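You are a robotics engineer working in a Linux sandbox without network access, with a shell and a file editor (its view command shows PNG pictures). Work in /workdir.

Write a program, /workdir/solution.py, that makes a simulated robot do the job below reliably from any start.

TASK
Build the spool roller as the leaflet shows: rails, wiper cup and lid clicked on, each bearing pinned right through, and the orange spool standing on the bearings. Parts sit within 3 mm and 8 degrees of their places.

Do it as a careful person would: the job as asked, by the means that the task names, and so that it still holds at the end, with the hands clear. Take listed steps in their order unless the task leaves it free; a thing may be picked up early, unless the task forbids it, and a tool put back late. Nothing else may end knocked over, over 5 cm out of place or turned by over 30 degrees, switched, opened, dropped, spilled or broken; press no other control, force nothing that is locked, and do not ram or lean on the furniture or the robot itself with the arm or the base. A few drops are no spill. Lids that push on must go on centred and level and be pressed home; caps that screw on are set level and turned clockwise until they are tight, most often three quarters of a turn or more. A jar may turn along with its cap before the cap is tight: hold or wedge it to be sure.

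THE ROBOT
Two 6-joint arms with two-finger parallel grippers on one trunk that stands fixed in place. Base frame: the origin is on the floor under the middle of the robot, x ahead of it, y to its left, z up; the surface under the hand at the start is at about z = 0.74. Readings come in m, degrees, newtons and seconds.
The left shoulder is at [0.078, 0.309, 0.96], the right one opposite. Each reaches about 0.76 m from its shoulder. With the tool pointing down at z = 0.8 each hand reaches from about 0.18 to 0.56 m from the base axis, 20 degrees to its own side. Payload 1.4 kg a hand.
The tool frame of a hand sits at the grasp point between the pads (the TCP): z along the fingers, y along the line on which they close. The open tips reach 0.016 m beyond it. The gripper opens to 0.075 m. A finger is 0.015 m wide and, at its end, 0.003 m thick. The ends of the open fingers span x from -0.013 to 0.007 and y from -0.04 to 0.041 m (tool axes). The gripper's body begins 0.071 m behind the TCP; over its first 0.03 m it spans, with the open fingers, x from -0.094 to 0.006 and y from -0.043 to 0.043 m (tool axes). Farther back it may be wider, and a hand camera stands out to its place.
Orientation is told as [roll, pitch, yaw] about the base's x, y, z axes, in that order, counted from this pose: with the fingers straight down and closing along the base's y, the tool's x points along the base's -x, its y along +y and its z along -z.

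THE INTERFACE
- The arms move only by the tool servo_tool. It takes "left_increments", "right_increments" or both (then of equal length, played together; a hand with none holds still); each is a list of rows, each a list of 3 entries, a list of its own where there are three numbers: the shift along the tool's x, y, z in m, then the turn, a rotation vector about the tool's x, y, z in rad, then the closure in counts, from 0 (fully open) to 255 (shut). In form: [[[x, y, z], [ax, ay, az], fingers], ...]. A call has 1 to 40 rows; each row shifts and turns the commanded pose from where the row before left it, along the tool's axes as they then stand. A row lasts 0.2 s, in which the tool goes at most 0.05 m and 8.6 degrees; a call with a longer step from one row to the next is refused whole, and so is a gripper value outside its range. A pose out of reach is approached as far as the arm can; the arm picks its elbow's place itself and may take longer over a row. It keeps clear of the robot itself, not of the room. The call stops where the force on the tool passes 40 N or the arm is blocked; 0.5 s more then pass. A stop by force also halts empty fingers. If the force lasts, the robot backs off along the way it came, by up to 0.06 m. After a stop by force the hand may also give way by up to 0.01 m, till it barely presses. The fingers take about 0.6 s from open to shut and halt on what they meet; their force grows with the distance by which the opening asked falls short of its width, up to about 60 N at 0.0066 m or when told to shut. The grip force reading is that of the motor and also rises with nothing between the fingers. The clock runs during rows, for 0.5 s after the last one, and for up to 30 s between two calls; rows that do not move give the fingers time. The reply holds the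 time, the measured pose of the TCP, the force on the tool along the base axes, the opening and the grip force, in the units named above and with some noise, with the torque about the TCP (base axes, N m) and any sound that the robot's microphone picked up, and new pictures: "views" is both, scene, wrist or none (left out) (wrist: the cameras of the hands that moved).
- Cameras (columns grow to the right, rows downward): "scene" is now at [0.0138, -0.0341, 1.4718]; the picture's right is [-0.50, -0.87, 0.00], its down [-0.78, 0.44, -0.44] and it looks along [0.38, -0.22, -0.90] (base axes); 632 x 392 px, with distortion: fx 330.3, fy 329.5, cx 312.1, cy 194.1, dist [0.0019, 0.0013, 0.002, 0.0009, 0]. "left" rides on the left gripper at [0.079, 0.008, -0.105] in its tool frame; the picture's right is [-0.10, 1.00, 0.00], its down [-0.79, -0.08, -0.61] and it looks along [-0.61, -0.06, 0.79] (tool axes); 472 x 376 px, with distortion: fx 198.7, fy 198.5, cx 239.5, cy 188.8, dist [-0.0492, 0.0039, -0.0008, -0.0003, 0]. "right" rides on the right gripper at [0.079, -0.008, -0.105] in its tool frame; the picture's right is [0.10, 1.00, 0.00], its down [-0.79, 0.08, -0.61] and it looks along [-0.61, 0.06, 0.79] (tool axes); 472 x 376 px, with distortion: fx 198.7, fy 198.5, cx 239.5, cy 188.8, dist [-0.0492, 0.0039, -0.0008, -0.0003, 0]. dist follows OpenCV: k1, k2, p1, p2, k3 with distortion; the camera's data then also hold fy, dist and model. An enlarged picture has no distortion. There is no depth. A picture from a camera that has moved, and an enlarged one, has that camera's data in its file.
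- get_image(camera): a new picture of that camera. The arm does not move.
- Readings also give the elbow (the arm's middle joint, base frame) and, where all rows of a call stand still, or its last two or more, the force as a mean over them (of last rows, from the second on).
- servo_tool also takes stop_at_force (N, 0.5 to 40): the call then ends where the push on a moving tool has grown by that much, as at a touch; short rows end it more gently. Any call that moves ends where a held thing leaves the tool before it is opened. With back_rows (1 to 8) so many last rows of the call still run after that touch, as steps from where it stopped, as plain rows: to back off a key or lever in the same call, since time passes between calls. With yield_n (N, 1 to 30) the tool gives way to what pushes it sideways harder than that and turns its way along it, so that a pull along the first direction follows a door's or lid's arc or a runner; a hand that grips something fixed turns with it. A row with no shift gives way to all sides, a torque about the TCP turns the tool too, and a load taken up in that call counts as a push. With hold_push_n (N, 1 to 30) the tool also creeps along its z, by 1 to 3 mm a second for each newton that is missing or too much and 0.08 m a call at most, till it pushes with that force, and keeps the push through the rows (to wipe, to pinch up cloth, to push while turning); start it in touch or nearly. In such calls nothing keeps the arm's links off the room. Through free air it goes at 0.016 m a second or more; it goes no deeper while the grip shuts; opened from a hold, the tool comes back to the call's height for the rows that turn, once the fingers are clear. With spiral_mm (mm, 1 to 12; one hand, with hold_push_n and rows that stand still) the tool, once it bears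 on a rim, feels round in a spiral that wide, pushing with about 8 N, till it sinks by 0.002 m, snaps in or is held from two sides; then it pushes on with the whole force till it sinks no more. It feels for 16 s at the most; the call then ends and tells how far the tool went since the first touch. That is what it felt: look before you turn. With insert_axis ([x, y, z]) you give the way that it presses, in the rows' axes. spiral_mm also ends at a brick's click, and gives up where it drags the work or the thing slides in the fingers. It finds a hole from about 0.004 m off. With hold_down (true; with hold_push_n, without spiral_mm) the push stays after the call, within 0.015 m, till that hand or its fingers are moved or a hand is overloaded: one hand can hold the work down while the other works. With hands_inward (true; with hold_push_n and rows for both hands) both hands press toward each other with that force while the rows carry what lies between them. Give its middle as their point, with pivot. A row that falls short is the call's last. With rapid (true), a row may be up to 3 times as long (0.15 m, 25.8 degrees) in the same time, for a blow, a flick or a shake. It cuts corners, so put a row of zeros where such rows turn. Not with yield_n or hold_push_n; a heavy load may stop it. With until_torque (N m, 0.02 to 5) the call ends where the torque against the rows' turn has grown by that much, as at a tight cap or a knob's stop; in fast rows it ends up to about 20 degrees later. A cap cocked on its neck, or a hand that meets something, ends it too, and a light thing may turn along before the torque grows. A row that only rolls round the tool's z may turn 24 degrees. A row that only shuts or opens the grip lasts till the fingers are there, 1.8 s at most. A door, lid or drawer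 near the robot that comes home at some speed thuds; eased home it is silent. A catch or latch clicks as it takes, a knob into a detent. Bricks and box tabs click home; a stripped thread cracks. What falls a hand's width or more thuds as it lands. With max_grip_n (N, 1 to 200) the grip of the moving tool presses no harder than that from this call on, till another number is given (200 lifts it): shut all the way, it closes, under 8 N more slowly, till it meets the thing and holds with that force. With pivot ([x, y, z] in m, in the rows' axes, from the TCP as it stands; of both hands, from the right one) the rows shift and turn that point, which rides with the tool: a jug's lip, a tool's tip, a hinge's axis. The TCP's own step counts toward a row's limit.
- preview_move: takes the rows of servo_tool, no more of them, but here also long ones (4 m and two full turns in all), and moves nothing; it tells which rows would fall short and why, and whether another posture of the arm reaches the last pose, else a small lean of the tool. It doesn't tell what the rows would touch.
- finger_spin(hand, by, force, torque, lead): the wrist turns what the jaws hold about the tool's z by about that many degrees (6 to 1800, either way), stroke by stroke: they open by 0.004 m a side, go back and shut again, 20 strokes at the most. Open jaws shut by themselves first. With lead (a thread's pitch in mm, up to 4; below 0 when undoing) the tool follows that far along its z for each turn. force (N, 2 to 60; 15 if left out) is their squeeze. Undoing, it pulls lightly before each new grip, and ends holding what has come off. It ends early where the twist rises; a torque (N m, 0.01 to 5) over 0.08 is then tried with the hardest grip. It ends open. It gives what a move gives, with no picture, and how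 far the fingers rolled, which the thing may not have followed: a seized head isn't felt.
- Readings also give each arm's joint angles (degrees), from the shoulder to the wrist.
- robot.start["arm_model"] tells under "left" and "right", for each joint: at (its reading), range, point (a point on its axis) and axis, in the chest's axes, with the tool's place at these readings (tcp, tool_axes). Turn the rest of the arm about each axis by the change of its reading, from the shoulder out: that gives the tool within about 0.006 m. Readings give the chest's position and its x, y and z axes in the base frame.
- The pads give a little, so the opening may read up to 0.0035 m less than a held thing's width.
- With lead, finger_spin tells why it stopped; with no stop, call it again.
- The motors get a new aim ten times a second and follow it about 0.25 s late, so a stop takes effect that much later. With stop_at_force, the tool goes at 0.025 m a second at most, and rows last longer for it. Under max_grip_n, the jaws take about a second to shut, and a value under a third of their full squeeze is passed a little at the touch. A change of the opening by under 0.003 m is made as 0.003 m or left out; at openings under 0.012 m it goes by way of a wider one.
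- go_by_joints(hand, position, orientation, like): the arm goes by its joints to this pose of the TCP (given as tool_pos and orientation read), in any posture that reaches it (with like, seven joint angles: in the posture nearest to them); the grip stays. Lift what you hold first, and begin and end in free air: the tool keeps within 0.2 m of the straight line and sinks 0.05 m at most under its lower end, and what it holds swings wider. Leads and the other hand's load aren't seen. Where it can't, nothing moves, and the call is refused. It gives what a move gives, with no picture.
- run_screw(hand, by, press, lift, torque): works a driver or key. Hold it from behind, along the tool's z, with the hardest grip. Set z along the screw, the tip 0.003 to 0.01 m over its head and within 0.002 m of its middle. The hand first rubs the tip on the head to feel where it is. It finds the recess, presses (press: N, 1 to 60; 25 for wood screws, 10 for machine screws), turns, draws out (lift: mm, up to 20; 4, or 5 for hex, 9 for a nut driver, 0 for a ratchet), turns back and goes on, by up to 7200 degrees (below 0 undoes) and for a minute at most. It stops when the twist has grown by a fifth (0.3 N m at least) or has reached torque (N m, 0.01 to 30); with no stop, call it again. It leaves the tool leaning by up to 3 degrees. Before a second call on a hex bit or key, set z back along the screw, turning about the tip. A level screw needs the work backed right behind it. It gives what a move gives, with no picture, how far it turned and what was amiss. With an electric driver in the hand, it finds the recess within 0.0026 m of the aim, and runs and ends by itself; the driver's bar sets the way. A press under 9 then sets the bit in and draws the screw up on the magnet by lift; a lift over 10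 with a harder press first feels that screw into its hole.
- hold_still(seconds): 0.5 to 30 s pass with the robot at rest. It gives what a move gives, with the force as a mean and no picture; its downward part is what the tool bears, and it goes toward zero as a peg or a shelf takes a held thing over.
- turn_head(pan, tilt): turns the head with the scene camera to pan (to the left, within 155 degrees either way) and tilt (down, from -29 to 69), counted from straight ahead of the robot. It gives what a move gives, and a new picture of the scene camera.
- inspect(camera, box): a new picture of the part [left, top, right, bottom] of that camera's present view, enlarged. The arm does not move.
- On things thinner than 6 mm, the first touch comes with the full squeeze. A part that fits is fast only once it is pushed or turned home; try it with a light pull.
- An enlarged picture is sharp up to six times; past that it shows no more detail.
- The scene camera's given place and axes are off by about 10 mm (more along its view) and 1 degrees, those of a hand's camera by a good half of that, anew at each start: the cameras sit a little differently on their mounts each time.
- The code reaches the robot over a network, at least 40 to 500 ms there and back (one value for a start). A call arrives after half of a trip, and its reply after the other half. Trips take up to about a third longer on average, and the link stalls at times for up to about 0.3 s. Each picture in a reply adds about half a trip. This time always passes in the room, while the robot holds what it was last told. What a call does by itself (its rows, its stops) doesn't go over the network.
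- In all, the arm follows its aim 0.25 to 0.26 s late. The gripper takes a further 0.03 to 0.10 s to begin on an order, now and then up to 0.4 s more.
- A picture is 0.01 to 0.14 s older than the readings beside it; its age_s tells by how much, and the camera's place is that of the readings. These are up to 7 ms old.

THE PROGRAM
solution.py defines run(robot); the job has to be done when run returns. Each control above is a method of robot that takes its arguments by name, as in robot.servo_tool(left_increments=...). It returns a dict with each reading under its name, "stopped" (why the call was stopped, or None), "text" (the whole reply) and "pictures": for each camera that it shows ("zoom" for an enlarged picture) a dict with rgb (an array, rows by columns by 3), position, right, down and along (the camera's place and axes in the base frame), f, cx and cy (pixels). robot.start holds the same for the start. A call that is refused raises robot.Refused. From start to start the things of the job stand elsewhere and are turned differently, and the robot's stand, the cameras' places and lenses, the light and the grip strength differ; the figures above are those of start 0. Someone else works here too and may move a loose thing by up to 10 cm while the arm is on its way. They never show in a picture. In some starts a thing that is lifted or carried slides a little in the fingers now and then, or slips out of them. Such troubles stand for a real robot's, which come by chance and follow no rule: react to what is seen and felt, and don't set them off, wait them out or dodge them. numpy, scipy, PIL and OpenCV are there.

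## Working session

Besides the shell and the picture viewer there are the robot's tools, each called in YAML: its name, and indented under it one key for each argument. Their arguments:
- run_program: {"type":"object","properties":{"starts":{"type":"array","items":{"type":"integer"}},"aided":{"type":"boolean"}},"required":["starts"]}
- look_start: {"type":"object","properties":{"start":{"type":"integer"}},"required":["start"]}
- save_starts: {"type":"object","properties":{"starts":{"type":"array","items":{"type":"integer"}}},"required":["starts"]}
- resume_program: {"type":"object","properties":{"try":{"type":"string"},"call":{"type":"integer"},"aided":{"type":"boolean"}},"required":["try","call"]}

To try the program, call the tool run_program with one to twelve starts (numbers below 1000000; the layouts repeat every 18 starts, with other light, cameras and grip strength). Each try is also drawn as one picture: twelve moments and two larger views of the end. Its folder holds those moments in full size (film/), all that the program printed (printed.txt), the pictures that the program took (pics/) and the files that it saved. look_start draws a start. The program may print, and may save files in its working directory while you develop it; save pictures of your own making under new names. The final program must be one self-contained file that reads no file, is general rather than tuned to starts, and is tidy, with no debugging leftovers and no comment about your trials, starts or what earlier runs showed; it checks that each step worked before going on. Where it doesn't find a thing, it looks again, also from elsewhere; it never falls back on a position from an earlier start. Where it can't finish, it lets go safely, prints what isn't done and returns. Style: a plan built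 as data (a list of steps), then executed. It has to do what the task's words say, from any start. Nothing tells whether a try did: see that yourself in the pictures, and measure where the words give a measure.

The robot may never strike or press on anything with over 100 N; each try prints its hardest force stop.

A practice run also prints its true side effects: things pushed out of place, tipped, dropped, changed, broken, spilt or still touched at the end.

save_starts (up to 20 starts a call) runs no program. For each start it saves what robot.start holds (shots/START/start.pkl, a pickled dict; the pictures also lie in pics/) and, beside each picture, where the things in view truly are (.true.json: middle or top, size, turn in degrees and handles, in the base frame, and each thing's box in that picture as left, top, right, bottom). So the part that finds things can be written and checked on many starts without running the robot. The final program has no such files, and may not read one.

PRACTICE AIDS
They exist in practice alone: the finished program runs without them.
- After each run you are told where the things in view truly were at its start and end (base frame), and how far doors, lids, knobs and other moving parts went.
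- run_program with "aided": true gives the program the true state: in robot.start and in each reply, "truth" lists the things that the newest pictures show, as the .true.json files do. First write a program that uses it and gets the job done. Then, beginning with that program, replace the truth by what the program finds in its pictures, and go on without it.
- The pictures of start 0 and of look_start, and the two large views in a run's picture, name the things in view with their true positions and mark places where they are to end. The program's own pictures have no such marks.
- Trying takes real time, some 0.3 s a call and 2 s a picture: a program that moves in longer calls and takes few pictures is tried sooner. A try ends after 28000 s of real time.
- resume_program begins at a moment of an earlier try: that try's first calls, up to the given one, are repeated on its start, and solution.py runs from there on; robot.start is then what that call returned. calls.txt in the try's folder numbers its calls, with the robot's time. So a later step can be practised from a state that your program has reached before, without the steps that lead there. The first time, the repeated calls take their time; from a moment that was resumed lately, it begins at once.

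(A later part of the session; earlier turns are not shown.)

```bash
cd /workdir && sed -n 225,293p src/p1_geom.py; sed -n 1,80p src/p3_arm.py; cat src/dbg.py
```

```text
def pin_shape():
    return Shape().lathe([(-12, 7), (-11, 8), (0, 8)], (0, 2)).lathe([(0, 4.8), (20.5, 4.8), (23, 3.2)], (1, 2))


def cup_shape():
    s = Shape().lathe([(0, 14.75), (21.5, 14.75)], (0, 1)).lathe([(21.5, 12.05), (27, 12.05), (28, 11.25)], (0, 1, 2))
    return s.ring((0, 0, 28), EZ, 10)


def socket_shape():
    """The underside of the cup."""
    square = [(x * 5.15, y * 5.15, 0) for x, y in ((1, 1), (-1, 1), (-1, -1), (1, -1))]
    return Shape().path(square, True)


def plug_shape():
    return Shape().lathe([(-13, 8.4), (-12, 9.45), (12, 9.45), (13, 8.4)], (0, 3))


def lid_shape():
    return Shape().lathe([(0, 14.75), (20, 14.75)], (0, 1)).lathe([(20, 3), (24, 3)], (1,)).ring((0, 0, 0), EZ, 12.3)


def spool_shape():
    s = Shape().lathe([(-19, 52.5), (19, 52.5)], (0, 1))
    for side in (-1, 1):
        s.lathe([(side * 19, 70), (side * 22, 70)], (0, 1))
        s.ring((0, 0, side * 22), EZ, 62).ring((0, 0, side * 22), EZ, 28.5)
    return s


def leaflet_shape():
    return Shape().prism([(0, -210, 0), (0, 210, 0), (148.5, 210, 257), (148.5, -210, 257)], (3, 0, 0))


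def on_both_fingers(gap, *corners):
    return [[(x, side * (y + gap / 2), z) for x, y, z in corners] for side in (-1, 1)]


def finger_outline(gap):
    """The edges of the fingers that the hand's camera sees, in the tool's frame."""
    s = Shape()
    for line in (((6, -0.1, 15.2), (-7.3, -0.1, 15.2), (-44.9, 1.8, -28)), ((6, 3, 14.5), (6, 6.1, -3)),
                 ((6, 7.85, -12), (6, 15.4, -30)), ((6, 0.9, 15.5), (6, 2, 15.5))):
        for corners in on_both_fingers(gap, *line):
            s.path(corners)
    return s


@lru_cache(None)
def hand_shape(gap, whole=False):
    """The fingers at an opening in mm and the gripper's plate, in the tool's frame; the whole hand
    has its motors and its camera too."""
    s = Shape().box((-94, 8), (-44, 44), (-100, -68), 14)
    knee = ((6.5, 0, -10), (6.5, 7.5, -10), (-29.5, 0, -10), (-29.5, 4, -10))
    for corners in on_both_fingers(gap, (6.3, 0, 15.5), (6.3, 3, 15.5), (-7.3, 0, 15.5), (-7.3, 2.5, 15.5), *knee):
        s.solid(corners, 2.5)
    for corners in on_both_fingers(gap, *knee, (9, 0, -65), (9, 30, -65), (-78, 0, -65), (-78, 12, -65)):
        s.solid(corners, 7)
    for corners in on_both_fingers(gap, *product((-94, 8), (0, 29), (-78, -65))):
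        s.solid(corners, 12)
    if whole:
        s.box((-91, -10), (-30, 30), (-260, -100), 22).box((-140, -40), (-40, 40), (-240, -170), 30)
        s.box((-10, 80), (-14, 14), (-134, -120), 18).box((75, 110), (-22, 22), (-140, -103), 14)
    return s


# ---------------------------------------------------------------- arms

STIFFNESS = np.array([80, 80, 80, 10, 10, 10.0])                  # N m per radian of each joint
FRICTION = np.radians([0.28, 0.25, 0.13, 0.15, 0.25, 0.25])        # how far each joint trails its aim
PLAY = np.radians(0.13)                                            # slack in the first joint's gear
SAG = np.array([0, -0.02, 0.03, -0.05, 0, 0])                      # flex per metre of lever
ERROR_SIZES = np.r_[[0.04] * 6, [0.015] * 3, [0.012] * 2, spread(1.2, 0.5)]
FINGERS_DOWN = turn(EY, 180)
REAL_JOINTS = [0, 1, 3, 4, 5, 6]
WIDE_OPEN = 75
STRIDE = 2.5                                                       # mm that a part is fed in at a time
MOST_STRAIN = 12                                                   # mm that it may stay behind its aim
HARDEST_PUSH = 32                                                  # newtons


def dragged(drag, step):
    """Where joints stand within their friction, from -1 to 1, after a step."""
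    return drag + (np.sign(step) - drag) * (1 - np.exp(-(step / np.radians(0.4)) ** 2))


class Chain:
    """An arm's nominal kinematics, with the joints counted alike for both arms."""

    def __init__(self, model, chest):
        axes, points = (np.array(model[key])[REAL_JOINTS] for key in ("axis", "point"))
        mirror = np.sign(axes[0, 2])
        self.signs, self.zero = np.array([mirror, 1, 1, 1, mirror, mirror]), np.array([0, 0, 0, 0, 90, 0])
        self.low, self.high = np.sort(np.radians(self.signs * (np.array(model["range"])[REAL_JOINTS].T - self.zero)), 0)
        self.origin = np.array(chest) + np.r_[points[0, :2], points[1, 2]]
        wrist = points[4] + axes[4] * ((points[3] - points[4]) @ axes[4])
        links = np.diff([np.r_[points[0, :2], points[1, 2]], *points[1:4], wrist], axis=0)
        self.lengths = np.linalg.norm(links, axis=1)
        self.bend = np.radians(model["at"][1] + model["at"][3] - angle(links[2], EZ))
        self.tip = np.array(model["tool_axes"]) @ (model["tcp"] - wrist)

    def reading(self, q):
        return np.insert(np.degrees(q) * self.signs + self.zero, 2, 0).tolist()

    def frames(self, q):
        """The tool's pose, and a point on and the direction of each joint's axis."""
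        q = np.moveaxis(np.asarray(q), -1, 0)[..., None]
        out, side = np.cos(q[0]) * EX + np.sin(q[0]) * EY, np.cos(q[0]) * EY - np.sin(q[0]) * EX
        points = [self.origin + 0 * out]
        for length, pitch in zip(self.lengths, (np.pi / 2, q[1], q[1] + q[2] - self.bend, q[1] + q[2] + q[3])):
            points.append(points[-1] + length * (np.sin(pitch) * out + np.cos(pitch) * EZ))
        R = spin(q[0] * EZ) @ spin(pitch * EY) @ spin(q[4] * EX)
        axes = [EZ + 0 * out, side, side, side, R[..., 0], R[..., 2]]
        R = R @ spin(q[5] * EZ)
        return pose(R, points[-1] + R @ self.tip), np.stack(points + points[-1:], -2), np.stack(axes, -2)

    def forward(self, q):
        return self.frames(q)[0]

    def levers(self, q, point=None):
        """How the tool's centre, or another point of it, moves with each joint."""
        T, points, axes = self.frames(q)
        return np.cross(axes, (T[..., :3, 3] if point is None else point)[..., None, :] - points)

    def inverse(self, T):
        """The joints for poses of the tool; not a number where the arm is too short."""
        wrist = T[..., :3, 3] - T[..., :3, :3] @ self.tip - self.origin
        heading = np.arctan2(wrist[..., 1], wrist[..., 0])
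        R = spin(-heading[..., None] * EZ) @ T[..., :3, :3]
        pitch = np.arctan2(R[..., 0, 2], R[..., 2, 2]) % (2 * np.pi)
        offset, upper, fore, hand = self.lengths
        out = np.hypot(wrist[..., 0], wrist[..., 1]) - offset - hand * np.sin(pitch)
        up = wrist[..., 2] - hand * np.cos(pitch)
        cosine = (out ** 2 + up ** 2 - upper ** 2 - fore ** 2) / (2 * upper * fore)
        elbow = np.arccos(np.where(np.abs(cosine) < 0.985, cosine, np.nan))
        shoulder = np.arctan2(out, up) - np.arctan2(fore * np.sin(elbow), upper + fore * np.cos(elbow))
        return np.stack([heading, shoulder, elbow + self.bend, pitch - shoulder - elbow - self.bend,
                         -np.arcsin(R[..., 1, 2].clip(-1, 1)), np.arctan2(R[..., 1, 0], R[..., 1, 1])], -1)

    def room(self, q):
        """Degrees left to the nearest joint limit."""
        return np.nan_to_num(np.degrees(np.minimum(q - self.low, self.high - q).min(-1)), nan=-90)


class Arm:
    """One arm with its camera. Poses are the true ones, in the frame that the mat gives."""
import pickle, os, time
np.set_printoptions(precision=2, suppress=True, linewidth=200)
DBG = dict(out=None, n=0, views=[], moves=[], calls=0, tag='', t=0, fits=0, truth=None)
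def log(*a):
    if DBG['out'] is None: DBG['out'] = open('log.txt', 'w')
    print(*a, file=DBG['out'], flush=True)
def log_reply(arm, reply):
    DBG['t'] = reply['time_s']; DBG['last'] = {k: v for k, v in reply.items() if k != 'pictures'}
    DBG['moves'].append((arm.side, arm.aim.copy(), arm.q.copy(), reply[arm.side + '_ft_force'], arm.gap, DBG['tag']))
    extra = [l for l in reply['text'].split('\n') if l and not l.startswith(('left_', 'right_', 'left joints', 'right joints', 'chest', 'head', 'time_s', 'truth', 'stops so far'))]
    if extra or reply['stopped']: log('   !!', reply['time_s'], reply['stopped'], extra)
def keep_view(view, arm, reply):
    DBG['n'] += 1; view.n = DBG['n']; DBG['fits'] = 0
    if reply.get('truth'): DBG['truth'] = reply['truth']
    os.makedirs('v', exist_ok=True)
    side = getattr(arm, 'side', 'head')
    pickle.dump(dict(picture=reply['pictures']['zoom'], T=view.T.copy(), side=side, tag=DBG['tag'], tool=getattr(arm, 'pose', None), gap=getattr(arm, 'gap', None), truth=reply.get('truth')), open('v/%03d.pkl' % view.n, 'wb'))
    log('  view', view.n, side, DBG['tag'], 't', DBG['t'], 'call', DBG['calls'])
def overlay(view, bodies, others, im=None, colour=(0, 0, 255)):
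    im = view.rgb[..., ::-1].copy() if im is None else im
    for a in view.pixels(visible_edges(view, bodies, others, 5)[0]): cv2.circle(im, tuple(np.round(a * 16).astype(int)), 8, colour, -1, cv2.LINE_AA, 4)
    return im
def show_fit(view, bodies, others, frame, best):
    log('   fit match %.2f n %d surprise %.1f' % (best.match, best.count, best.surprise), untwist(inv(frame) @ best.change @ frame) / spread(1, 1))
    if not hasattr(view, 'n'): return
    view.drawn = overlay(view, [(s, best.change @ T) for s, T in bodies], others, getattr(view, 'drawn', None), [(0, 0, 255), (255, 0, 255), (0, 255, 255)][DBG['fits'] % 3])
    DBG['fits'] += 1
    cv2.imwrite('v/%03d.png' % view.n, view.drawn)
def save_view(view): cv2.imwrite('v/%03d.png' % view.n, getattr(view, 'drawn', view.rgb[..., ::-1]))
class Counted:
    def __init__(s, robot): s.robot = robot; s.start = robot.start; s.Refused = robot.Refused
    def __getattr__(s, name):
        if name in ('robot',) or name.startswith('__'): raise AttributeError(name)
        f = getattr(s.robot, name)
        def call(**kw):
            DBG['calls'] += 1
            return f(**kw)
        return call
    def __getstate__(s): return {}
def checkpoint(job, name):
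    DBG['tag'] = name; log('==', name, 't', DBG['t'], 'call', DBG['calls'])
def keep_head(view):
    DBG['n'] += 1; os.makedirs('v', exist_ok=True); cv2.imwrite('v/%03d_head.png' % DBG['n'], view.rgb[..., ::-1]); log('  head view', DBG['n'])
```

```bash
cd /workdir && cat src/p4_parts.py src/p6_reach.py
```

```text
# ---------------------------------------------------------------- parts, grips and seats

@dataclass
class Grip:
    hold: np.ndarray        # the part's pose in the tool's frame
    width: float            # mm
    cost: float = 0.0
    for_fitting: bool = True


def grip(anchor, closing, approach, pad, width, **more):
    """The grip that puts a point of the part (mm) between the pads at pad (the tool's x and z, mm)."""
    R = np.c_[np.cross(closing, approach), closing, approach]
    return Grip(shift(pad[0], 0, pad[1]) @ inv(pose(R, np.array(anchor) * MM)), width, **more)


def from_above(lean):
    return spin(-np.radians(lean) * EY) @ -EZ


def all_round(anchor, closing, pad, width, step=15):
    """Grips from every side, for taking a part out of a tight spot or turning it over."""
    return [grip(anchor, closing, spin(np.radians(a) * closing) @ np.cross(closing, EX), pad, width,
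                 cost=1.0, for_fitting=False) for a in range(0, 360, step)]


@dataclass
class Rest:
    """A way for a part to lie on the bench."""
    turned: np.ndarray
    yaws: range
    lift: float = 0         # mm that a holder keeps it off the table
    holder: Shape = None
    steady: bool = True     # whether the part may be set down like this
    lit_above: float = -1   # mm over the table from where it shows its colour


@dataclass(eq=False)
class Kind:
    name: str
    colour: str
    shape: Shape
    symmetries: np.ndarray
    rests: list
    grips: list
    squeeze: float = 200
    mirrors: bool = False   # it reflects its surroundings, so that its outline between the fingers can't be trusted
    rolls: tuple = (0,)     # degrees by which the fingers may meet it askew, and set it straight as they shut

    @property
    def centre(self):
        return (self.shape.skin.min(0) + self.shape.skin.max(0)) / 2

    @property
    def size(self):
        return np.ptp(self.shape.skin, axis=0).max()

    def resting(self, rest):
        """The part's pose when it rests over the origin of the table's plane."""
        T = rest.turned @ pose(p=-self.centre)
        return moved(T, (rest.lift * MM - apply(T, self.shape.skin)[:, 2].min()) * EZ)


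UPRIGHT, ON_EDGE, UPSIDE_DOWN = np.eye(4), turn(EX, 90), turn(EX, 180)
ANY_WAY, HALF_ROUND, ALL_ROUND = range(1), range(0, 180, 10), range(0, 360, 10)
ROUND = turn(EZ, np.arange(0, 360, 5))
ROUND_BOTH_WAYS = np.concatenate([ROUND, UPSIDE_DOWN @ ROUND])
LEANS = range(0, 50, 5)
CUP_RESTS = [Rest(UPRIGHT, ANY_WAY), Rest(ON_EDGE, ALL_ROUND), Rest(UPSIDE_DOWN, ANY_WAY, steady=False)]

BASE = Kind("base", "pale", base_shape(), UPRIGHT[None], [Rest(UPRIGHT, ALL_ROUND)], [])
RAIL = Kind(
    "rail", "blue", rail_shape(), turn(EZ, [0, 180]),
    [Rest(UPRIGHT, HALF_ROUND), Rest(ON_EDGE, ALL_ROUND), Rest(turn(EY, 90), ALL_ROUND),
     Rest(UPSIDE_DOWN, HALF_ROUND, steady=False)],
    [*(grip((x, 0, 20), EY, from_above(a), (-2, 6), 20.5, cost=abs(x) / 20) for a in LEANS for x in (0, -12)),
     *(g for x in (-40, 0, 40) for g in all_round((x, 0, 18), EY, (-2, 7), 20.5)),
     *(g for closing in (EZ, -EZ) for g in all_round((25, 0, 17.75), closing, (-1, 10), 35.5))],
    rolls=(0, -7, 7, -14, 14))
BEARING = Kind(
    "bearing", "pale", bearing_shape(), ROUND_BOTH_WAYS,
    [Rest(ON_EDGE, HALF_ROUND, 3, Shape().box((-32, 32), (-14, 14), (0, 12)), lit_above=27),
     Rest(ON_EDGE, HALF_ROUND, lit_above=24), Rest(UPRIGHT, ANY_WAY)],
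    [grip((0, 0, 0), EZ, EX, (1.5, 14.5), 9),
     *(grip((0, 0, 0), EY, from_above(a), (x, 14), 30, cost=1.0, for_fitting=False)
       for a, x in ((45, 3.5), (55, 3.5), (35, 3.5), (-35, -4.5)))],
    mirrors=True)
PIN = Kind(
    "pin", "pale", pin_shape(), ROUND,
    [Rest(ON_EDGE, ALL_ROUND, 11, Shape().box((-24, 24), (-17, 14), (0, 4)).box((-8, 8), (-11, -6), (0, 19))),
     Rest(turn(EX, 99), ALL_ROUND), Rest(UPRIGHT, ANY_WAY, steady=False)],
    [*(grip((0, 0, -8.5), EY, from_above(90 + a), (-0.5, 10.5), 16, cost=abs(a - 15) / 20) for a in (5, 10, 12, 15, 20)),
     *all_round((0, 0, -5), EY, (0, 11.5), 16)])
CUP = Kind("cup", "green", cup_shape(), ROUND, CUP_RESTS,
           [*(grip((0, 0, 13), EY, from_above(a), (0, 8), 29.5) for a in LEANS),
            *all_round((0, 0, 13), EY, (0, 8), 29.5)])
PLUG = Kind("plug", "yellow", plug_shape(), ROUND_BOTH_WAYS, [Rest(UPRIGHT, ANY_WAY), Rest(ON_EDGE, HALF_ROUND)],
            [grip((0, 0, 7), EY, from_above(a), (1, 11), 18.9) for a in LEANS], squeeze=12)
LID = Kind("lid", "green", lid_shape(), ROUND, CUP_RESTS,
           [*(grip((0, 0, 12), EY, from_above(a), (0, 8), 29.5) for a in LEANS),
            *all_round((0, 0, 10), EY, (0, 10), 29.5)])
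SPOOL = Kind(
    "spool", "orange", spool_shape(), ROUND_BOTH_WAYS,
    [Rest(ON_EDGE, HALF_ROUND, 6, Shape().box((-53, 53), (-28, 28), (0, 26))), Rest(ON_EDGE, HALF_ROUND, steady=False)],
    [grip((0, 0, 0), EZ, EX, (-3, 50), 44)])
KINDS = [BASE, RAIL, SPOOL, CUP, LID, PLUG, PIN, BEARING]


@dataclass(eq=False)
class Part:
    kind: Kind
    pose: np.ndarray

    @property
    def body(self):
        return self.kind.shape, self.pose

    @property
    def middle(self):
        return apply(self.pose, self.kind.centre)


@dataclass(eq=False)
class Seat:
    """A step of the plan: where a part belongs, in the base plate's frame, and how it gets there."""
    name: str
    kind: Kind
    pose: np.ndarray
    way_in: np.ndarray
    travel: float           # mm from the first touch to the seat
    let_go: float = 0       # mm short of the seat where the fingers may leave it
    clicks: bool = False    # it is pressed until it snaps
    pinched: bool = False   # it is started by hand, and then pinched home between the fingertips
    play: float = 0         # mm that it may stand proud until the next part presses it in
    lead: float = 0         # mm of the travel that come before the tight fit
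    keyed: bool = False     # a square socket underneath has to meet a square peg

    @property
    def symmetries(self):
        return turn(EZ, range(0, 360, 90)) if self.keyed else self.kind.symmetries

    @property
    def side(self):
        return np.sign(self.pose[1, 3])

    def stand_off(self, frame):
        """The way from the seat to where the part waits while the hand looks."""
        return (12 * EZ - frame[:3, :3] @ self.way_in * (self.travel + 8)) * MM


DECK, RAIL_WIDTH, PIN_HEAD = 11.7, 20.5, 12
AXLE = DECK + 27
SIDES = {"left": 1, "right": -1}
CORNERS = [(f"{end} {side}", x, y) for side, y in SIDES.items() for end, x in (("far", 65), ("near", -19))]

PLAN = [
    *(Seat(f"{side} rail", RAIL, shift(23, 20.5 * y, DECK), -EZ, 9, clicks=True) for side, y in SIDES.items()),
    *(Seat(f"{name} bearing", BEARING, shift(x, 20.5 * y, AXLE - 0.7) @ ON_EDGE, -EZ, 24.2, let_go=15)
      for name, x, y in CORNERS),
    *(Seat(f"{name} pin", PIN, shift(x, 30.75 * y, AXLE) @ turn(EX, 90 * y), -y * EY, 23, let_go=13, pinched=True)
      for name, x, y in CORNERS),
    Seat("wiper cup", CUP, shift(-71, 0, DECK), -EZ, 9, clicks=True, keyed=True),
    Seat("felt plug", PLUG, shift(-71, 0, DECK + 25), -EZ, 17, let_go=4, play=4),
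    Seat("wiper lid", LID, shift(-71, 0, DECK + 22), -EZ, 16, clicks=True, lead=10),
    Seat("spool", SPOOL, shift(23, 0, AXLE + 73.9) @ ON_EDGE, -EZ, 14),
]


# ---------------------------------------------------------------- choosing grips and ways

LOOK_BACK = 55      # mm that the hand stands back from a part to look at it
BACK_OFF = 40       # mm that it draws back after letting go
LIFT = 30           # mm that a part is lifted straight up
SLACK = 6           # mm between each open finger and the part
EASE = 2.5          # mm by which each finger at least leaves a part that is seated
DETOUR = 2.5        # the cost of setting a part down on the way
CHEST = Shape().box((-200, 178), (-450, 450), (800, 868), 300), np.eye(4)


def clearance(points, bodies):
    """The least distance of points from the table, the robot's chest plate and the bodies."""
    least = points[:, 2].min() - TABLE
    for shape, T in (CHEST, *bodies):
        least = min(least, shape.distance(apply(inv(T), points)))
    return least


def hand_is_clear(poses, gap, bodies, margin=0):
    """Whether the hand keeps off everything; the farther from the fingertips, the wider the berth."""
    skin = hand_shape(round(gap), True).skin
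    back = -skin[:, 2] / MM
    return all(clearance(apply(np.array(poses), skin[zone]).reshape(-1, 3), bodies) >= (berth + margin) * MM
               for zone, berth in ((back <= 11, 1), ((back > 11) & (back <= 60), 2.5), (back > 60, 5)))


def awkwardness(arm, poses, lift=0 * EZ, back=0, force=0 * EZ):
    """The cost of tool poses from which an arm also has to lift, to stand back, and to press."""
    outline = np.vstack(hand_shape(20, True).hulls)
    tilt = angle(poses[..., :3, 2], -EZ)
    usable = tilt < 62
    usable[usable] = (poses[usable][:, 2, :3] @ outline.T).min(1) + poses[usable][:, 2, 3] > TABLE
    costs, poses = np.full(usable.shape, np.inf), poses[usable]
    if len(poses):
        q, lifted, behind = arm.joints_for(np.array([poses, moved(poses, lift), poses @ shift(z=-back)]))
        room = arm.chain.room(np.array([q, lifted, behind])).min(0)
        room = np.minimum(room, arm.chain.room(q + arm.lean_into(q, force)) + 3)
        wrist = np.degrees(q[:, 4:]) / (60, 120)
        cost = (tilt[usable] / 30) ** 2 + 3 * np.exp(-room.clip(0) / 5) + (wrist ** 2).sum(1)
        costs[usable] = np.where(room > 2.5, cost, np.inf)
    return costs


def cheapest(poses, costs, is_clear):
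    for k in np.argsort(costs)[:24]:
        if np.isfinite(costs[k]) and is_clear(poses[k]):
            return costs[k], poses[k]
    return np.inf, None


def best_pick(arm, kind, place, grip, bodies, rolls=(0,)):
    """The cost and the tool's pose for taking a part from a place, or for setting it down there."""
    poses = (place @ kind.symmetries @ inv(grip.hold))[:, None] @ shift(z=8) @ turn(EX, rolls) @ shift(z=-8)
    costs = awkwardness(arm, poses, LIFT * MM * EZ, LOOK_BACK) + np.abs(rolls) / 7
    return cheapest(poses.reshape(-1, 4, 4), costs.ravel(), lambda T: hand_is_clear(
        [T @ shift(z=-d) for d in (0, 10, 25, LOOK_BACK)], grip.width + 2 * SLACK, bodies))


def best_fitting(arm, seat, frame, grip, bodies):
    """The cost and the tool's pose for putting a held part on its seat."""
    way_in = frame[:3, :3] @ seat.way_in
    poses = frame @ seat.pose @ seat.symmetries @ inv(grip.hold)
    out, end = seat.stand_off(frame), -way_in * seat.let_go * MM
    costs = awkwardness(arm, poses, out, BACK_OFF, way_in * 25 * seat.clicks)
    return cheapest(poses, costs, lambda T: hand_is_clear(
        [moved(T, out), *(moved(T, end) @ shift(z=-d) for d in (0, 15, BACK_OFF))], grip.width + 2 * EASE, bodies))


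def best_pinch(arm, seat, frame, out, higher, bodies):
    """The cost and the tool's pose for straddling a rail and the head of a pin that is out by some mm.
    The hand is rolled a little, so that the inner fingertip stays above the pin's tip, and it may be
    raised by some mm more."""
    middle = frame @ pose(p=seat.pose[:3, 3]) @ shift(y=seat.side * (out + PIN_HEAD - RAIL_WIDTH) / 2)
    poses = middle @ turn(EY, -np.array(LEANS)) @ turn(EX, -6 * seat.side) @ FINGERS_DOWN @ shift(z=-19.8 - higher)
    return cheapest(poses, awkwardness(arm, poses, back=BACK_OFF), lambda T: hand_is_clear(
        [T, T @ shift(z=-BACK_OFF)], RAIL_WIDTH + PIN_HEAD + out + 10, bodies))


def vantage(arm, target, height, turned, bodies):
    """A pose in free air from which the hand's camera sees the bench around a target."""
    lean, roll, yaw = turned
    way = (target - arm.chain.origin) * (1, 1, 0)
    spot = arm.chain.origin + unit(way) * np.clip(np.linalg.norm(way) - 0.06, 0.28, 0.39 + 0.003 * lean)
    T = (pose(p=(*spot[:2], TABLE + height * MM)) @ turn(EZ, np.degrees(np.arctan2(way[1], way[0])))
         @ turn(EY, -lean) @ turn(EX, roll * SIDES[arm.side]) @ turn(EZ, yaw * SIDES[arm.side]) @ FINGERS_DOWN)
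    while T[2, 3] < TABLE + 0.22 and not hand_is_clear([T], WIDE_OPEN, bodies, 24):
        T = moved(T, 0.02 * EZ)
    return T


def meeting(holder, viewer, hold, spot, bodies):
    """Tool poses, low over the bench, at which one hand shows the underside of a part to the other's camera."""
    side = SIDES[holder.side]
    for height, yaw, back in product((80, 110, 140, 180), (20, 35, 5), (0, 40)):
        frame = pose(p=spot) @ shift(-back, 40 * side, height) @ turn(EZ, -side * yaw)
        shown = frame @ turn(EX, -65 * side) @ inv(hold)
        looking = frame @ shift(y=-75 * side, z=-5) @ turn(EZ, 90 * side) @ turn(EY, -52) @ FINGERS_DOWN
        if all(arm.chain.room(arm.joints_for(T)) > 6 and hand_is_clear([T], gap, bodies, 16)
               for arm, T, gap in ((holder, shown, 30), (viewer, looking, WIDE_OPEN))):
            return shown, looking
    raise Trouble("the hands have no room to meet")


def free_spots(arms, part, bounds, bodies):
    """A few places on the mat, well apart, where both arms can reach a part that is set down."""
    xs, ys = (np.arange(low + 0.035, high - 0.035, 0.02) for low, high in bounds.T)
    spots = np.array([(x, y, TABLE) for x, y in product(xs, ys) if x > 0.27])
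    ground = np.vstack([apply(T, shape.skin) for shape, T in bodies])[:, :2]
    room = KDTree(ground).query(spots[:, :2])[0] - part.kind.size / 2
    reach = np.max([np.linalg.norm((spots - arm.chain.origin)[:, :2], axis=1) for arm in arms], 0)
    merit = np.minimum(room, 0.045) - 0.5 * reach.clip(0.42) - 0.05 * np.linalg.norm(spots - part.middle, axis=1)
    chosen = []
    for k in np.argsort(-merit):
        if len(chosen) < 6 and room[k] > 8 * MM and all(np.linalg.norm(spots[k] - s) > 0.07 for s in chosen):
            chosen.append(spots[k])
    return chosen


def stopping_places(kind, spots):
    return [moved(turn(EZ, yaw) @ kind.resting(rest), spot) for spot in spots for rest in kind.rests
            if rest.steady and not rest.holder for yaw in rest.yaws[::2]]


@dataclass
class Carry:
    cost: float
    part: Part
    arm: Arm
    grip: Grip
    stop: np.ndarray        # where the part is set down to be taken anew, or None if it goes to its seat
    mishaps: int = 0


def plan_carry(arms, part, seat, frame, spots, bodies):
    """The first carry of the cheapest route from a part's place to its seat, or None. Places and grips
    form a graph; a link's cost is first guessed without regard to obstacles, and checked once it is used."""
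    kind = part.kind
    hands = [(arm, g) for arm in arms for g in kind.grips if spots or g.for_fitting]
    places = [part.pose] + stopping_places(kind, spots)
    turned = np.array(places)[:, None] @ kind.symmetries[::1 + len(kind.symmetries) // 36]
    guesses = np.array([awkwardness(arm, turned @ inv(g.hold), LIFT * MM * EZ, LOOK_BACK).min(1) for arm, g in hands])
    extra = np.array([0.01 + g.cost for _, g in hands])
    count, end = len(places), len(places) + len(hands)
    links = np.full((end + 1, end + 1), np.inf)
    links[:count, count:end] = guesses.T + extra
    links[count:end, 1:count] = guesses[:, 1:] + DETOUR
    links[count:end, end] = [0.01 if g.for_fitting else np.inf for _, g in hands]
    checked = set()
    while len(checked) < 400:
        costs, before = dijkstra(links, indices=0, return_predecessors=True)
        if not np.isfinite(costs[end]):
            break
        route = [end]
        while route[0]:
            route.insert(0, before[route[0]])
        unchecked = [link for link in map(tuple, map(sorted, zip(route, route[1:]))) if link not in checked]
        if not unchecked:
            return Carry(costs[end], part, *hands[route[1] - count], None if route[2] == end else places[route[2]])
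        a, b = unchecked[-1] if unchecked[-1][1] == end else unchecked[0]
        checked.add((a, b))
        if b == end:
            arm, g = hands[a - count]
            links[a, b] = 0.01 + max(best_fitting(arm, seat, frame, replace(g, hold=g.hold @ turn(EZ, key)), bodies)[0]
                                     for key in range(0, 90 if seat.keyed else 1, 15))
        else:
            arm, g = hands[b - count]
            cost = best_pick(arm, kind, places[a], g, bodies, (0,) if a else kind.rolls)[0]
            links[a, b], links[b, a] = cost + extra[b - count], cost + DETOUR if a else np.inf
    log("   no route", len(checked))  #D
    return None


def way_through_air(arm, goal, load, bodies):
    """Postures from where the arm is to the goal, as low as keeps the hand and its load clear."""
    skin = np.vstack([hand_shape(round(arm.gap), True).skin, *(apply(T, s.skin) for s, T in load)])
    ends = np.array([arm.q, arm.joints_for(goal)])
    if not arm.chain.room(ends[1]) > -1:
        raise Trouble("a place is out of the arm's reach")
    up = np.zeros((2, 6))
    up[:, 1:3] = EZ @ np.linalg.pinv(arm.chain.levers(ends)[:, 1:3], rcond=0.05)
    at_ends = [clearance(apply(T, skin), bodies) for T in arm.pose_at(ends)]
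    best, widest = None, -np.inf
    for rise in ((0, 0), (20, 20), (40, 40), (0, 60), (60, 0), (70, 70), (40, 120), (120, 40), (120, 120), (180, 180)):
        tops = np.clip(ends + up * np.array(rise)[:, None] * MM, arm.chain.low + 0.03, arm.chain.high - 0.03)
        corners = [ends[0], *tops, ends[1]]
        way = np.vstack([np.linspace(a, b, int(np.abs((b - a) * STIFFNESS ** 0.5).max() / 0.3) + 2)[1:]
                         for a, b in zip(corners, corners[1:]) if np.abs(b - a).max() > 1e-6] or ends[1:])
        poses = arm.pose_at(way)
        from_ends = np.linalg.norm(poses[:, None, :3, 3] - arm.pose_at(ends)[:, :3, 3], axis=2)
        wanted = np.minimum((at_ends + 0.15 * from_ends).min(1) - 1.5 * MM, (28 if load else 20) * MM)
        spare = np.inf
        for T, need in zip(poses, wanted):
            spare = min(spare, clearance(apply(T, skin), bodies) - need)
            if spare < widest:
                break
        if spare > widest:
            best, widest = way, spare
        if widest >= 0:
            break
    log("   way rise", rise, "spare %.1f" % (widest / MM), len(best))  #D
    return best
```

```bash
cd /workdir && cat src/p2_vision.py src/p5_survey.py
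```

```text
# ---------------------------------------------------------------- pictures

def camera_pose(picture):
    u, _, v = np.linalg.svd(np.array([picture["right"], picture["down"], picture["along"]]).T)
    return pose(u @ v, picture["position"])


def picture_box(picture, direction, zoom):
    """The box of a camera's view that is centred on a direction in the camera's frame."""
    size = np.array(picture["rgb"].shape[1::-1], float)
    slope = direction[:2] / max(direction[2], 1e-3)
    slope = slope * (1 + picture["dist"][0] * min(slope @ slope, 2))
    half = size / zoom / 2
    middle = np.clip((picture["cx"], picture["cy"]) + picture["f"] * slope, half, size - half)
    return [*(middle - half).tolist(), *(middle + half).tolist()]


def sample(image, pixels):
    flat = pixels.reshape(-1, 2).astype(np.float32)
    rows = np.pad(flat, ((0, 1000 - len(flat) % 1000), (0, 0))).reshape(-1, 1000, 2)
    values = cv2.remap(image, rows[..., 0], rows[..., 1], cv2.INTER_LINEAR, borderMode=cv2.BORDER_REPLICATE)
    return values.reshape((-1,) + image.shape[2:])[:len(flat)].reshape(pixels.shape[:-1] + image.shape[2:])


def blur(image, sigma):
    return cv2.GaussianBlur(image.astype(np.float32), (0, 0), sigma)


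class View:
    """A picture without distortion, and the pose T of its camera."""

    def __init__(self, picture):
        self.rgb, self.f, self.centre = picture["rgb"], picture["f"], np.array([picture["cx"], picture["cy"]])
        self.size = np.array(self.rgb.shape[1::-1])
        self.T = camera_pose(picture)
        self.soft = blur(self.rgb, 0.7)
        r, g, b = np.moveaxis(blur(self.rgb, 1.5) + 4, 2, 0)
        self.mat = (g > 1.12 * r) & (g > 0.98 * b) & (b > 0.9 * r)
        self.tensors = {}

    @property
    def eye(self):
        return self.T[:3, 3]

    def pixels(self, points):
        local = (points - self.eye) @ self.T[:3, :3]
        return self.centre + self.f * local[..., :2] / np.maximum(local[..., 2:], 1e-3)

    def rays(self, pixels):
        slopes = (np.asarray(pixels, float) - self.centre) / self.f
        return np.concatenate([slopes, np.ones(slopes.shape[:-1] + (1,))], -1) @ self.T[:3, :3].T

    def ground(self, pixels, height=0.0):
        rays = self.rays(pixels)
        return self.eye + rays * (TABLE + height - self.eye[2]) / np.minimum(rays[..., 2:], -1e-3)

    def shows(self, points, border=4):
        pixels = self.pixels(points)
        return ((pixels > border) & (pixels < self.size - 1 - border)).all(-1)

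    def tensor(self, sigma):
        """Products of the relative colour gradients, with the mat's own lines left out."""
        if sigma not in self.tensors:
            image = blur(self.rgb, sigma)
            gy, gx = np.gradient(image, axis=(0, 1)) / (image.mean(2, keepdims=True) + 30) * 2.5 * sigma
            products = np.dstack([(gx * gx).sum(2), (gx * gy).sum(2), (gy * gy).sum(2)])
            products[ndimage.binary_erosion(self.mat, iterations=int(sigma) + 2, border_value=1)] = 0
            self.tensors[sigma] = products.astype(np.float32)
        return self.tensors[sigma]


# ---------------------------------------------------------------- the ruled mat

CELL = 0.02


def line_points(view, sigma):
    """Pixels on the middle of the mat's lines, with their normals."""
    grey = np.log(view.rgb.astype(np.float32).mean(2) + 8)
    gx, gy, xx, yy, xy = (ndimage.gaussian_filter(grey, sigma, order=order)
                          for order in ((0, 1), (1, 0), (0, 2), (2, 0), (1, 1)))
    bend = (xx + yy) / 2 - np.hypot((xx - yy) / 2, xy)
    heading = 0.5 * np.arctan2(2 * xy, xx - yy) + np.pi / 2
    normal = np.dstack([np.cos(heading), np.sin(heading)])
    step = normal * (-(gx * normal[..., 0] + gy * normal[..., 1]) / np.minimum(bend, -1e-9))[..., None]
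    on_mat = ndimage.binary_erosion(ndimage.binary_closing(view.mat, iterations=2), iterations=2)
    found = on_mat & (bend * sigma ** 2 < -0.012) & (np.abs(step) < 0.55).all(2)
    return np.argwhere(found)[:, ::-1] + step[found], normal[found]


def straight_pieces(view, pixels, normals, sigma):
    """Groups line points into straight pieces: the axis each point's line crosses (or -1), and the pieces."""
    local = np.c_[(pixels - view.centre) / view.f, np.ones(len(pixels))]
    planes = unit(np.cross(local, np.c_[-normals[:, 1], normals[:, 0], 0 * normals[:, 0]])) @ view.T[:3, :3].T
    usable = (np.abs(planes[:, :2]).min(1) < 0.25) & (unit(view.rays(pixels))[:, 2] < -0.3)
    crosses, pieces = np.full(len(pixels), -1), []
    for axis in (0, 1):
        chosen = np.nonzero(usable & (np.abs(planes[:, :2]).argmax(1) == axis))[0]
        where = tuple(np.round(pixels[chosen]).astype(int).clip(0, view.size - 1).T[::-1])
        mask = np.zeros(view.rgb.shape[:2], np.uint8)
        mask[where] = 1
        labels = cv2.connectedComponents(cv2.dilate(mask, np.ones((2, 2))))[1][where]
        for label in np.nonzero(np.bincount(labels) >= 7)[0]:
            members = chosen[labels == label]
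            middle = local[members].mean(0)
            _, sizes, directions = np.linalg.svd(local[members] - middle, full_matrices=False)
            if sizes[1] * view.f / np.sqrt(len(members)) < 0.5 * sigma:
                pieces.append((*unit(np.cross(middle, directions[0])), 1 - axis, 0.5 / (sizes[0] * view.f) + 0.003))
                crosses[members] = axis
    return crosses, np.array(pieces).reshape(-1, 5)


def locate_on_mat(view, origin, doubt):
    """The camera's pose from the mat's lines, or None. Two lines cross at the origin; the pose is
    the one within half a cell of view.T, whose height may be off by the doubt."""
    height = view.eye[2] - TABLE
    sigma = float(np.clip(0.35 * MM * view.f / (1.4 * height), 1, 2))
    pixels, normals = line_points(view, sigma)
    crosses, pieces = straight_pieces(view, pixels, normals, sigma)
    if min(np.sum(pieces[:, 3] == axis) for axis in (0, 1)) < 8:
        return None
    R, runs, noise = view.T[:3, :3], np.eye(3)[pieces[:, 3].astype(int)], pieces[:, 4]
    for scale in (0.2, 0.1, 0.05, 0.03, 0.02, 0.01, 0.005, 0.005):
        planes = pieces[:, :3] @ R.T
        errors, J = (planes * runs).sum(1), np.cross(planes, runs)
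        weights = 1 / noise ** 2 / (1 + (errors / (scale + noise)) ** 2) ** 2
        R = spin(-np.linalg.solve(J.T * weights @ J + 400 * np.eye(3), J.T * weights @ errors)) @ R
    used = crosses >= 0
    local = view.rays(pixels[used]) @ view.T[:3, :3]
    across, rays = np.eye(3)[crosses[used]], local @ R.T
    heights = height + np.linspace(-1, 1, 161) * min(0.2 * height, 3 * doubt)
    waves = np.exp(2j * np.pi * heights[:, None] * (rays * across).sum(1) / -rays[:, 2] / CELL) * unit(rays)[:, 2] ** 4
    waves = waves @ across[:, :2]
    best = np.abs(waves).sum(1).argmax()
    eye = np.r_[origin - np.angle(waves[best]) * CELL / 2 / np.pi, TABLE + heights[best]]
    eye[:2] += CELL * np.round((view.eye[:2] - eye[:2]) / CELL)
    for scale in sigma * np.array([3, 2, 1.5, 1, 0.7, 0.5, 0.4, 0.4, 0.4]):
        rays = local @ R.T
        depth = (TABLE - eye[2]) / rays[:, 2]
        line = ((eye + rays * depth[:, None] - np.r_[origin, 0]) * across).sum(1) / CELL
        slope = across - np.outer((rays * across).sum(1) / rays[:, 2], EZ)
        gain = view.f / depth / np.linalg.norm((slope @ R)[:, :2], axis=1)
        errors = (line - np.round(line)) * CELL * gain
        J = np.c_[slope, np.cross(rays * depth[:, None], slope)] * gain[:, None]
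        weights = (gain * CELL > 5 * sigma) / (1 + (errors / scale) ** 2) ** 2
        normal = J.T * weights @ J + np.eye(6)
        step = -np.linalg.solve(normal, J.T * weights @ errors)
        eye, R = eye + step[:3], spin(step[3:]) @ R
    good = np.abs(errors) < 0.6 * sigma
    log("   mat", len(pieces), "inl %.2f" % good.mean(), "sd", np.sqrt(np.diag(inv(normal))[:3]) / MM, "d", (eye - view.eye) / MM)  #D
    if good.mean() < 0.7 or np.sqrt(np.diag(inv(normal))[:3]).max() > 1.2 * MM + 0.002 * height:
        return None
    return pose(R, eye)


# ---------------------------------------------------------------- fitting shapes to edges

def visible_edges(view, bodies, others, spacing=3):
    """Points and tangents on the edges of bodies (shape and pose each) that the view shows."""
    found = []
    for k, (shape, T) in enumerate(bodies):
        eye = apply(inv(T), view.eye)
        stride = max(1, round(spacing * np.linalg.norm(eye) / view.f / (0.7 * MM)))
        points, tangents = (a[::stride] for a in shape.edges(eye))
        seen = view.shows(apply(T, points))
        seen[seen] = ~shape.hides(points[seen], eye, -0.15 * MM)
        points = apply(T, points)
        for other, place in [*bodies[:k], *bodies[k + 1:]]:
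            seen[seen] = ~other.hides(apply(inv(place), points[seen]), apply(inv(place), view.eye), -0.15 * MM)
        for other, place in others:
            seen[seen] = ~other.hides(apply(inv(place), points[seen]), apply(inv(place), view.eye), 0.4 * MM)
        found.append(np.c_[points, tangents @ T[:3, :3].T][seen])
    return np.hsplit(np.vstack(found), 2)


def edge_pixels(view, points, tangents):
    pixels = view.pixels(points)
    along = unit(view.pixels(points + 1e-4 * tangents) - pixels)
    return pixels, along[..., ::-1] * (-1, 1)


def nearest_edges(view, pixels, normals, radius):
    """For each pixel, the way along its normal to the likeliest edge, and how clear that edge is."""
    offsets = np.arange(-radius - 1.5, radius + 1.6, 0.5)
    along = normals[:, ::-1] * (1, -1)
    profile = sum(sample(view.soft, (pixels + k * along)[:, None] + offsets[:, None] * normals[:, None])
                  for k in (-1.5, 0, 1.5)) / 3
    rise = np.linalg.norm(profile[:, 4:] - profile[:, :-4], axis=2)
    peak = (rise[:, 1:-1] >= rise[:, :-2]) & (rise[:, 1:-1] > rise[:, 2:])
    contrast = peak * rise[:, 1:-1] / (profile[:, 3:-3].mean(2) + 30)
    offsets = offsets[3:-3]
    best = (np.minimum(contrast, 0.35) * np.exp(-0.5 * (offsets / (0.6 * radius)) ** 2)).argmax(1)
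    rows = np.arange(len(pixels))
    a, b, c = (rise[rows, best + k] for k in range(3))
    return (offsets[best] + 0.25 * (a - c) / np.minimum(a - 2 * b + c, -1e-6),
            np.clip((contrast[rows, best] - 0.04) / 0.12, 0, 1))


def edge_support(view, points, tangents, sigma):
    """How well the picture's edges run along the given ones, from 0 to 1 (for many poses at once)."""
    pixels, normals = edge_pixels(view, points, tangents)
    xx, xy, yy = np.moveaxis(sample(view.tensor(sigma), pixels), -1, 0)
    nx, ny = np.moveaxis(normals, -1, 0)
    across = np.maximum(xx * nx * nx + 2 * xy * nx * ny + yy * ny * ny, 0)
    strength = np.maximum(np.sqrt(across) - 1.5 * np.sqrt(np.maximum(xx + yy - across, 0)), 0)
    return (strength / (strength + 0.08) * view.shows(points, 0)).mean(-1)


@dataclass
class Fit:
    change: np.ndarray      # carries the poses that were assumed to the poses that are seen
    match: float            # the share of the edge points that lie on an edge
    count: int              # the number of edge points in view
    surprise: float         # the squared size of the change, in standard deviations


def refine(view, bodies, others, frame, doubt, x, radii):
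    """Pulls the bodies onto the picture's edges, starting from the twist x in the frame."""
    back, match, points = inv(frame), 0.0, []
    for radius in radii:
        change = frame @ twist(x) @ back
        points, tangents = visible_edges(view, [(s, change @ T) for s, T in bodies], others)
        if len(points) < 10:
            break
        pixels, normals = edge_pixels(view, points, tangents)
        offsets, clarity = nearest_edges(view, pixels, normals, radius)
        goal, local = (pixels * normals).sum(1) + offsets, apply(back @ inv(change), points)
        for scale in radius / np.array([2, 3, 4]):
            errors = (view.pixels(apply(frame @ twist(x + 1e-5 * np.eye(7, 6, -1)), local)) * normals).sum(2) - goal
            errors, J = errors[0], (errors[1:] - errors[0]).T / 1e-5
            weights = 0.4 * clarity / (1 + (errors / scale) ** 2) ** 2 / max(scale, 1) ** 2
            x = x - np.linalg.solve(J.T * weights @ J + np.diag(doubt ** -2), J.T * weights @ errors + x / doubt ** 2)
        match = float(np.mean((clarity > 0.15) * np.exp(-0.5 * (errors / 0.8) ** 2)))
    return Fit(frame @ twist(x) @ back, match, len(points), float(np.sum((x / doubt) ** 2)))


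def fit(view, bodies, others, frame, doubt, seeds=4):
    """Fits bodies that move as one, and may be off by the standard deviations in doubt along and about
    the frame's axes. Many poses are scored first, and the best are refined."""
    points, tangents = visible_edges(view, bodies, others)
    if len(points) < 10:
        return Fit(np.eye(4), 0.0, len(points), 0.0)
    some = slice(None, None, 1 + len(points) // 120)
    points, tangents = apply(inv(frame), points[some]), tangents[some] @ frame[:3, :3]
    random = np.random.default_rng(0)
    guesses, width = np.zeros((1, 6)), 1.3
    unmoved = view.pixels(apply(frame, points))
    for _ in range(3):
        x = np.vstack([guesses, guesses[random.integers(len(guesses), size=900)]
                       + width * doubt * random.normal(size=(900, 6))])
        places = frame @ twist(x)
        placed = apply(places, points)
        pixels = view.pixels(placed)
        sigma = int(np.clip(np.median(np.abs(pixels - unmoved)) * width / 6, 1, 4))
        score = edge_support(view, placed, tangents @ np.swapaxes(places[:, :3, :3], 1, 2), sigma)
        score -= 0.003 * ((x / doubt) ** 2).sum(1)
        kept = []
        for k in np.argsort(-score)[:200]:
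            if len(kept) < 2 * seeds and all(np.abs(pixels[k] - pixels[j]).mean() > 1.2 * sigma for j in kept):
                kept.append(k)
        guesses, width = x[kept], width / 2.8
    fits = [refine(view, bodies, others, frame, doubt, x, (4, 3)) for x in [np.zeros(6), *guesses[:seeds]]]
    best = max(fits, key=lambda f: f.match - 0.003 * f.surprise)
    best = refine(view, bodies, others, frame, doubt, untwist(inv(frame) @ best.change @ frame), (3, 2, 2))
    show_fit(view, bodies, others, frame, best)  #D
    return best


# ---------------------------------------------------------------- finding the parts

def largest_patch(mask):
    labels, count = ndimage.label(mask)
    return labels == np.bincount(labels[mask], minlength=2).argmax() if count else mask


def mat_bounds(view):
    """The mat's least and greatest x and y."""
    patch = largest_patch(ndimage.binary_opening(view.mat, iterations=int(view.f / 300) + 1))
    if patch.sum() < 500:
        raise Trouble("the mat is not in view")
    points = view.ground(np.argwhere(patch)[:, ::-1])[:, :2]
    return np.percentile(points, (0.5, 99.5), axis=0)


def bench_view(robot, pan):
    """The head camera's whole picture, and a sharp one of the mat, pieced together from enlarged ones."""
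    whole = robot.turn_head(pan=pan, tilt=55)["pictures"]["scene"]
    overview = View(whole)
    xs, ys = (mat_bounds(overview) + [(-0.07, -0.1), (0.01, 0.17)]).T
    corners = overview.pixels(np.array(list(product(xs, ys, (TABLE, TABLE + 0.06)))))
    low, high = corners.min(0).clip(0), np.minimum(corners.max(0), overview.size)
    zoom = min(6, 1250 / overview.f)
    tile = overview.size / zoom
    size, centre = tuple(((high - low) * zoom).astype(int)), (overview.centre - low) * zoom
    rgb = np.zeros(size[::-1] + (3,), np.uint8)
    counts = np.ceil((high - low) / (tile - 8)).astype(int)
    for corner in product(*map(np.linspace, low - 4, high + 4 - tile, counts)):
        corner = np.clip(corner, 0, overview.size - tile)
        piece = robot.inspect(camera="scene", box=[*corner.tolist(), *(corner + tile).tolist()])["pictures"]["zoom"]
        (left, top), (right, bottom) = corner.astype(int), (corner + tile).astype(int)
        gain = whole["rgb"][top:bottom, left:right].mean((0, 1)) / piece["rgb"].mean((0, 1))
        scale = overview.f * zoom / piece["f"]
        placing = np.c_[scale * np.eye(2), centre - scale * np.array([piece["cx"], piece["cy"]])]
        cv2.warpAffine((piece["rgb"] * gain).clip(0, 255).astype(np.uint8), placing, size, rgb,
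                       cv2.INTER_LINEAR, cv2.BORDER_TRANSPARENT)
    return overview, View(dict(whole, rgb=rgb, f=overview.f * zoom, cx=centre[0], cy=centre[1]))


def find_leaflet(view, bounds):
    guess = pose(p=(bounds[1, 0], bounds[:, 1].mean(), TABLE))
    shape = leaflet_shape()
    fits = [fit(view, [(shape, T)], [], T, spread((20, 30, 0.1), (0.1, 0.1, 6)))
            for T in (guess @ shift(y=y) for y in (-120, -40, 40, 120))]
    best = int(np.argmax([f.match for f in fits]))
    log("  leaflet", [round(f.match, 2) for f in fits])  #D
    return shape, fits[best].change @ guess @ shift(y=(-120, -40, 40, 120)[best])


TINTS = {"mat": (-0.29, -0.12), "grey": (0, -0.03), "wood": (0.26, -0.32), "yellow": (0.11, -0.68),
         "orange": (0.56, -0.66), "blue": (-0.6, 0.16), "green": (-0.28, -0.52)}


def colour_masks(view):
    """Sorts the pixels by the logarithms of red and blue over green."""
    logs = np.log(blur(view.rgb, 1) + 6)
    nearest = np.argmin([np.linalg.norm(logs[..., ::2] - logs[..., 1:2] - t, axis=2) for t in TINTS.values()], 0)
    masks = {name: nearest == k for k, name in enumerate(TINTS)}
    shade = logs[..., 1] - np.median(logs[..., 1][view.mat] if view.mat.any() else logs[..., 1])
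    return dict(masks, pale=masks["grey"] & (shade > -0.05), dark=~view.mat & (shade < -0.25) | (shade < -0.9))


def filled(view, hulls, corner, size):
    """The pixels that convex hulls cover in a window of the view."""
    mask = np.zeros(tuple(size)[::-1], np.uint8)
    for hull in hulls:
        pixels = (view.pixels(hull) - corner).clip(-5000, 5000)
        cv2.fillConvexPoly(mask, cv2.convexHull(np.round(4 * pixels).astype(np.int32)), 1, shift=2)
    return mask


def silhouette(view, bodies):
    return filled(view, [apply(T, hull) for shape, T in bodies for hull in shape.hulls], (0, 0), view.size)


def stamp(view, mask, kind, T, lit_above):
    """How well a kind's silhouette fits the mask near a pose, and the pose where it fits best."""
    middle = apply(T, kind.centre)
    scale = view.f / np.linalg.norm(middle - view.eye)
    hulls = [points[points[:, 2] > TABLE + lit_above * MM] for points in (apply(T, h) for h in kind.shape.hulls)]
    outline = view.pixels(np.vstack(hulls))
    corner = np.floor(outline.min(0) - 4 * MM * scale).astype(int)
    size = np.ceil(outline.max(0) + 4 * MM * scale).astype(int) - corner
    reach = int(0.4 * kind.size * scale)
    window = cv2.warpAffine(mask, np.c_[np.eye(2), reach - corner], tuple((size + 2 * reach).tolist()))
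    scores = cv2.matchTemplate(window, filled(view, hulls, corner, size), cv2.TM_CCOEFF_NORMED)
    _, score, _, where = cv2.minMaxLoc(scores)
    return score, moved(T, view.ground(view.pixels(middle) + where - reach, middle[2] - TABLE) - middle)


def explained(view, body):
    """The share of the picture's edges within a body's silhouette that are the body's own."""
    near = np.zeros(view.size[::-1], np.uint8)
    near[tuple(np.round(view.pixels(visible_edges(view, [body], [], 1)[0])).astype(int).T[::-1])] = 1
    inside = cv2.erode(silhouette(view, [body]), np.ones((3, 3))) > 0
    strength = (np.sqrt(view.tensor(1)[inside][:, ::2].sum(1)) - 0.12).clip(0, 0.3)
    return (strength @ cv2.dilate(near, np.ones((4, 4)))[inside] + 1) / (strength.sum() + 1)


@dataclass
class Find:
    score: float
    part: Part
    holders: list


def examine(view, masks, kind, pixel, others):
    """The ways in which the patch around a pixel could be a part of the given kind."""
    finds = []
    for rest in kind.rests:
        resting = kind.resting(rest)
        foot = view.ground(pixel, apply(resting, kind.centre)[2]) * (1, 1, 0) + TABLE * EZ
        score, T = max((stamp(view, masks[kind.colour], kind, moved(turn(EZ, yaw) @ resting, foot), rest.lit_above)
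                        for yaw in rest.yaws), key=lambda found: found[0])
        holders = [(rest.holder, T @ inv(resting))] if rest.holder else []
        around = silhouette(view, holders) > silhouette(view, [(kind.shape, T)])
        if score > 0.4 and masks["dark"][around].sum() >= 0.25 * around.sum():
            finds.append(Find(score - 0.15 * (not rest.steady), Part(kind, T), holders))
            if holders:
                break
    finds = [find for find in finds if find.score > max(f.score for f in finds) - 0.2]
    for find in finds:
        found = fit(view, [find.part.body], others + find.holders, pose(p=find.part.middle),
                    spread((2.5, 2.5, 0.2), (0.2, 0.2, 6)), seeds=2)
        find.part.pose = found.change @ find.part.pose
        log("    ", kind.name, find.part.middle / MM, "stamp %.2f match %.2f expl %.2f" % (find.score, found.match, explained(view, find.part.body) if found.count >= 20 else 0))  #D
        find.holders = [(shape, found.change @ T) for shape, T in find.holders]
        find.score = (find.score + 2 * found.match + explained(view, find.part.body)) / 4 if found.count >= 20 else 0
    return finds


def find_parts(view, wanted, known, bounds, ruled_out):
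    """Finds as many as it can of the wanted kinds within the bounds, apart from the known bodies and
    from the points that are ruled out."""
    wanted, known, masks, finds = list(wanted), list(known), colour_masks(view), []
    scale = view.f / (view.eye[2] - TABLE) / 1.3
    brush = cv2.getStructuringElement(cv2.MORPH_ELLIPSE, (2 * round(1.3 * MM * scale) + 1,) * 2)
    for group in ([BASE], [RAIL], [SPOOL], [CUP, LID], [PLUG], [PIN, BEARING]):
        colour = group[0].colour
        while any(kind in wanted for kind in group):
            free = masks[colour] > cv2.dilate(silhouette(view, known), brush)
            masks[colour] = cv2.morphologyEx(free.astype(np.uint8), cv2.MORPH_OPEN, brush)
            _, _, sizes, pixels = cv2.connectedComponentsWithStats(masks[colour])
            readings = []
            for area, pixel in zip(sizes[1:, 4], pixels[1:]):
                point = view.ground(pixel, 10 * MM)
                breadth = np.sqrt(area) * np.linalg.norm(point - view.eye) / view.f
                if ((bounds[0] < point[:2]) & (point[:2] < bounds[1])).all():
                    options = [find for kind in group if kind in wanted and 0.2 < breadth / kind.size < 1.6
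                               for find in examine(view, masks, kind, pixel, known)]
                    readings += sorted(options, key=lambda find: -find.score)[:1]
            before = len(finds)
            for find in sorted(readings, key=lambda find: -find.score):
                taken = ruled_out + [other.part.middle for other in finds]
                apart = all(np.linalg.norm(find.part.middle - point) > 14 * MM for point in taken)
                if find.score > 0.55 and find.part.kind in wanted and apart:
                    wanted.remove(find.part.kind)
                    known.append(find.part.body)
                    finds.append(find)
            if len(finds) == before:
                break
    return finds
```

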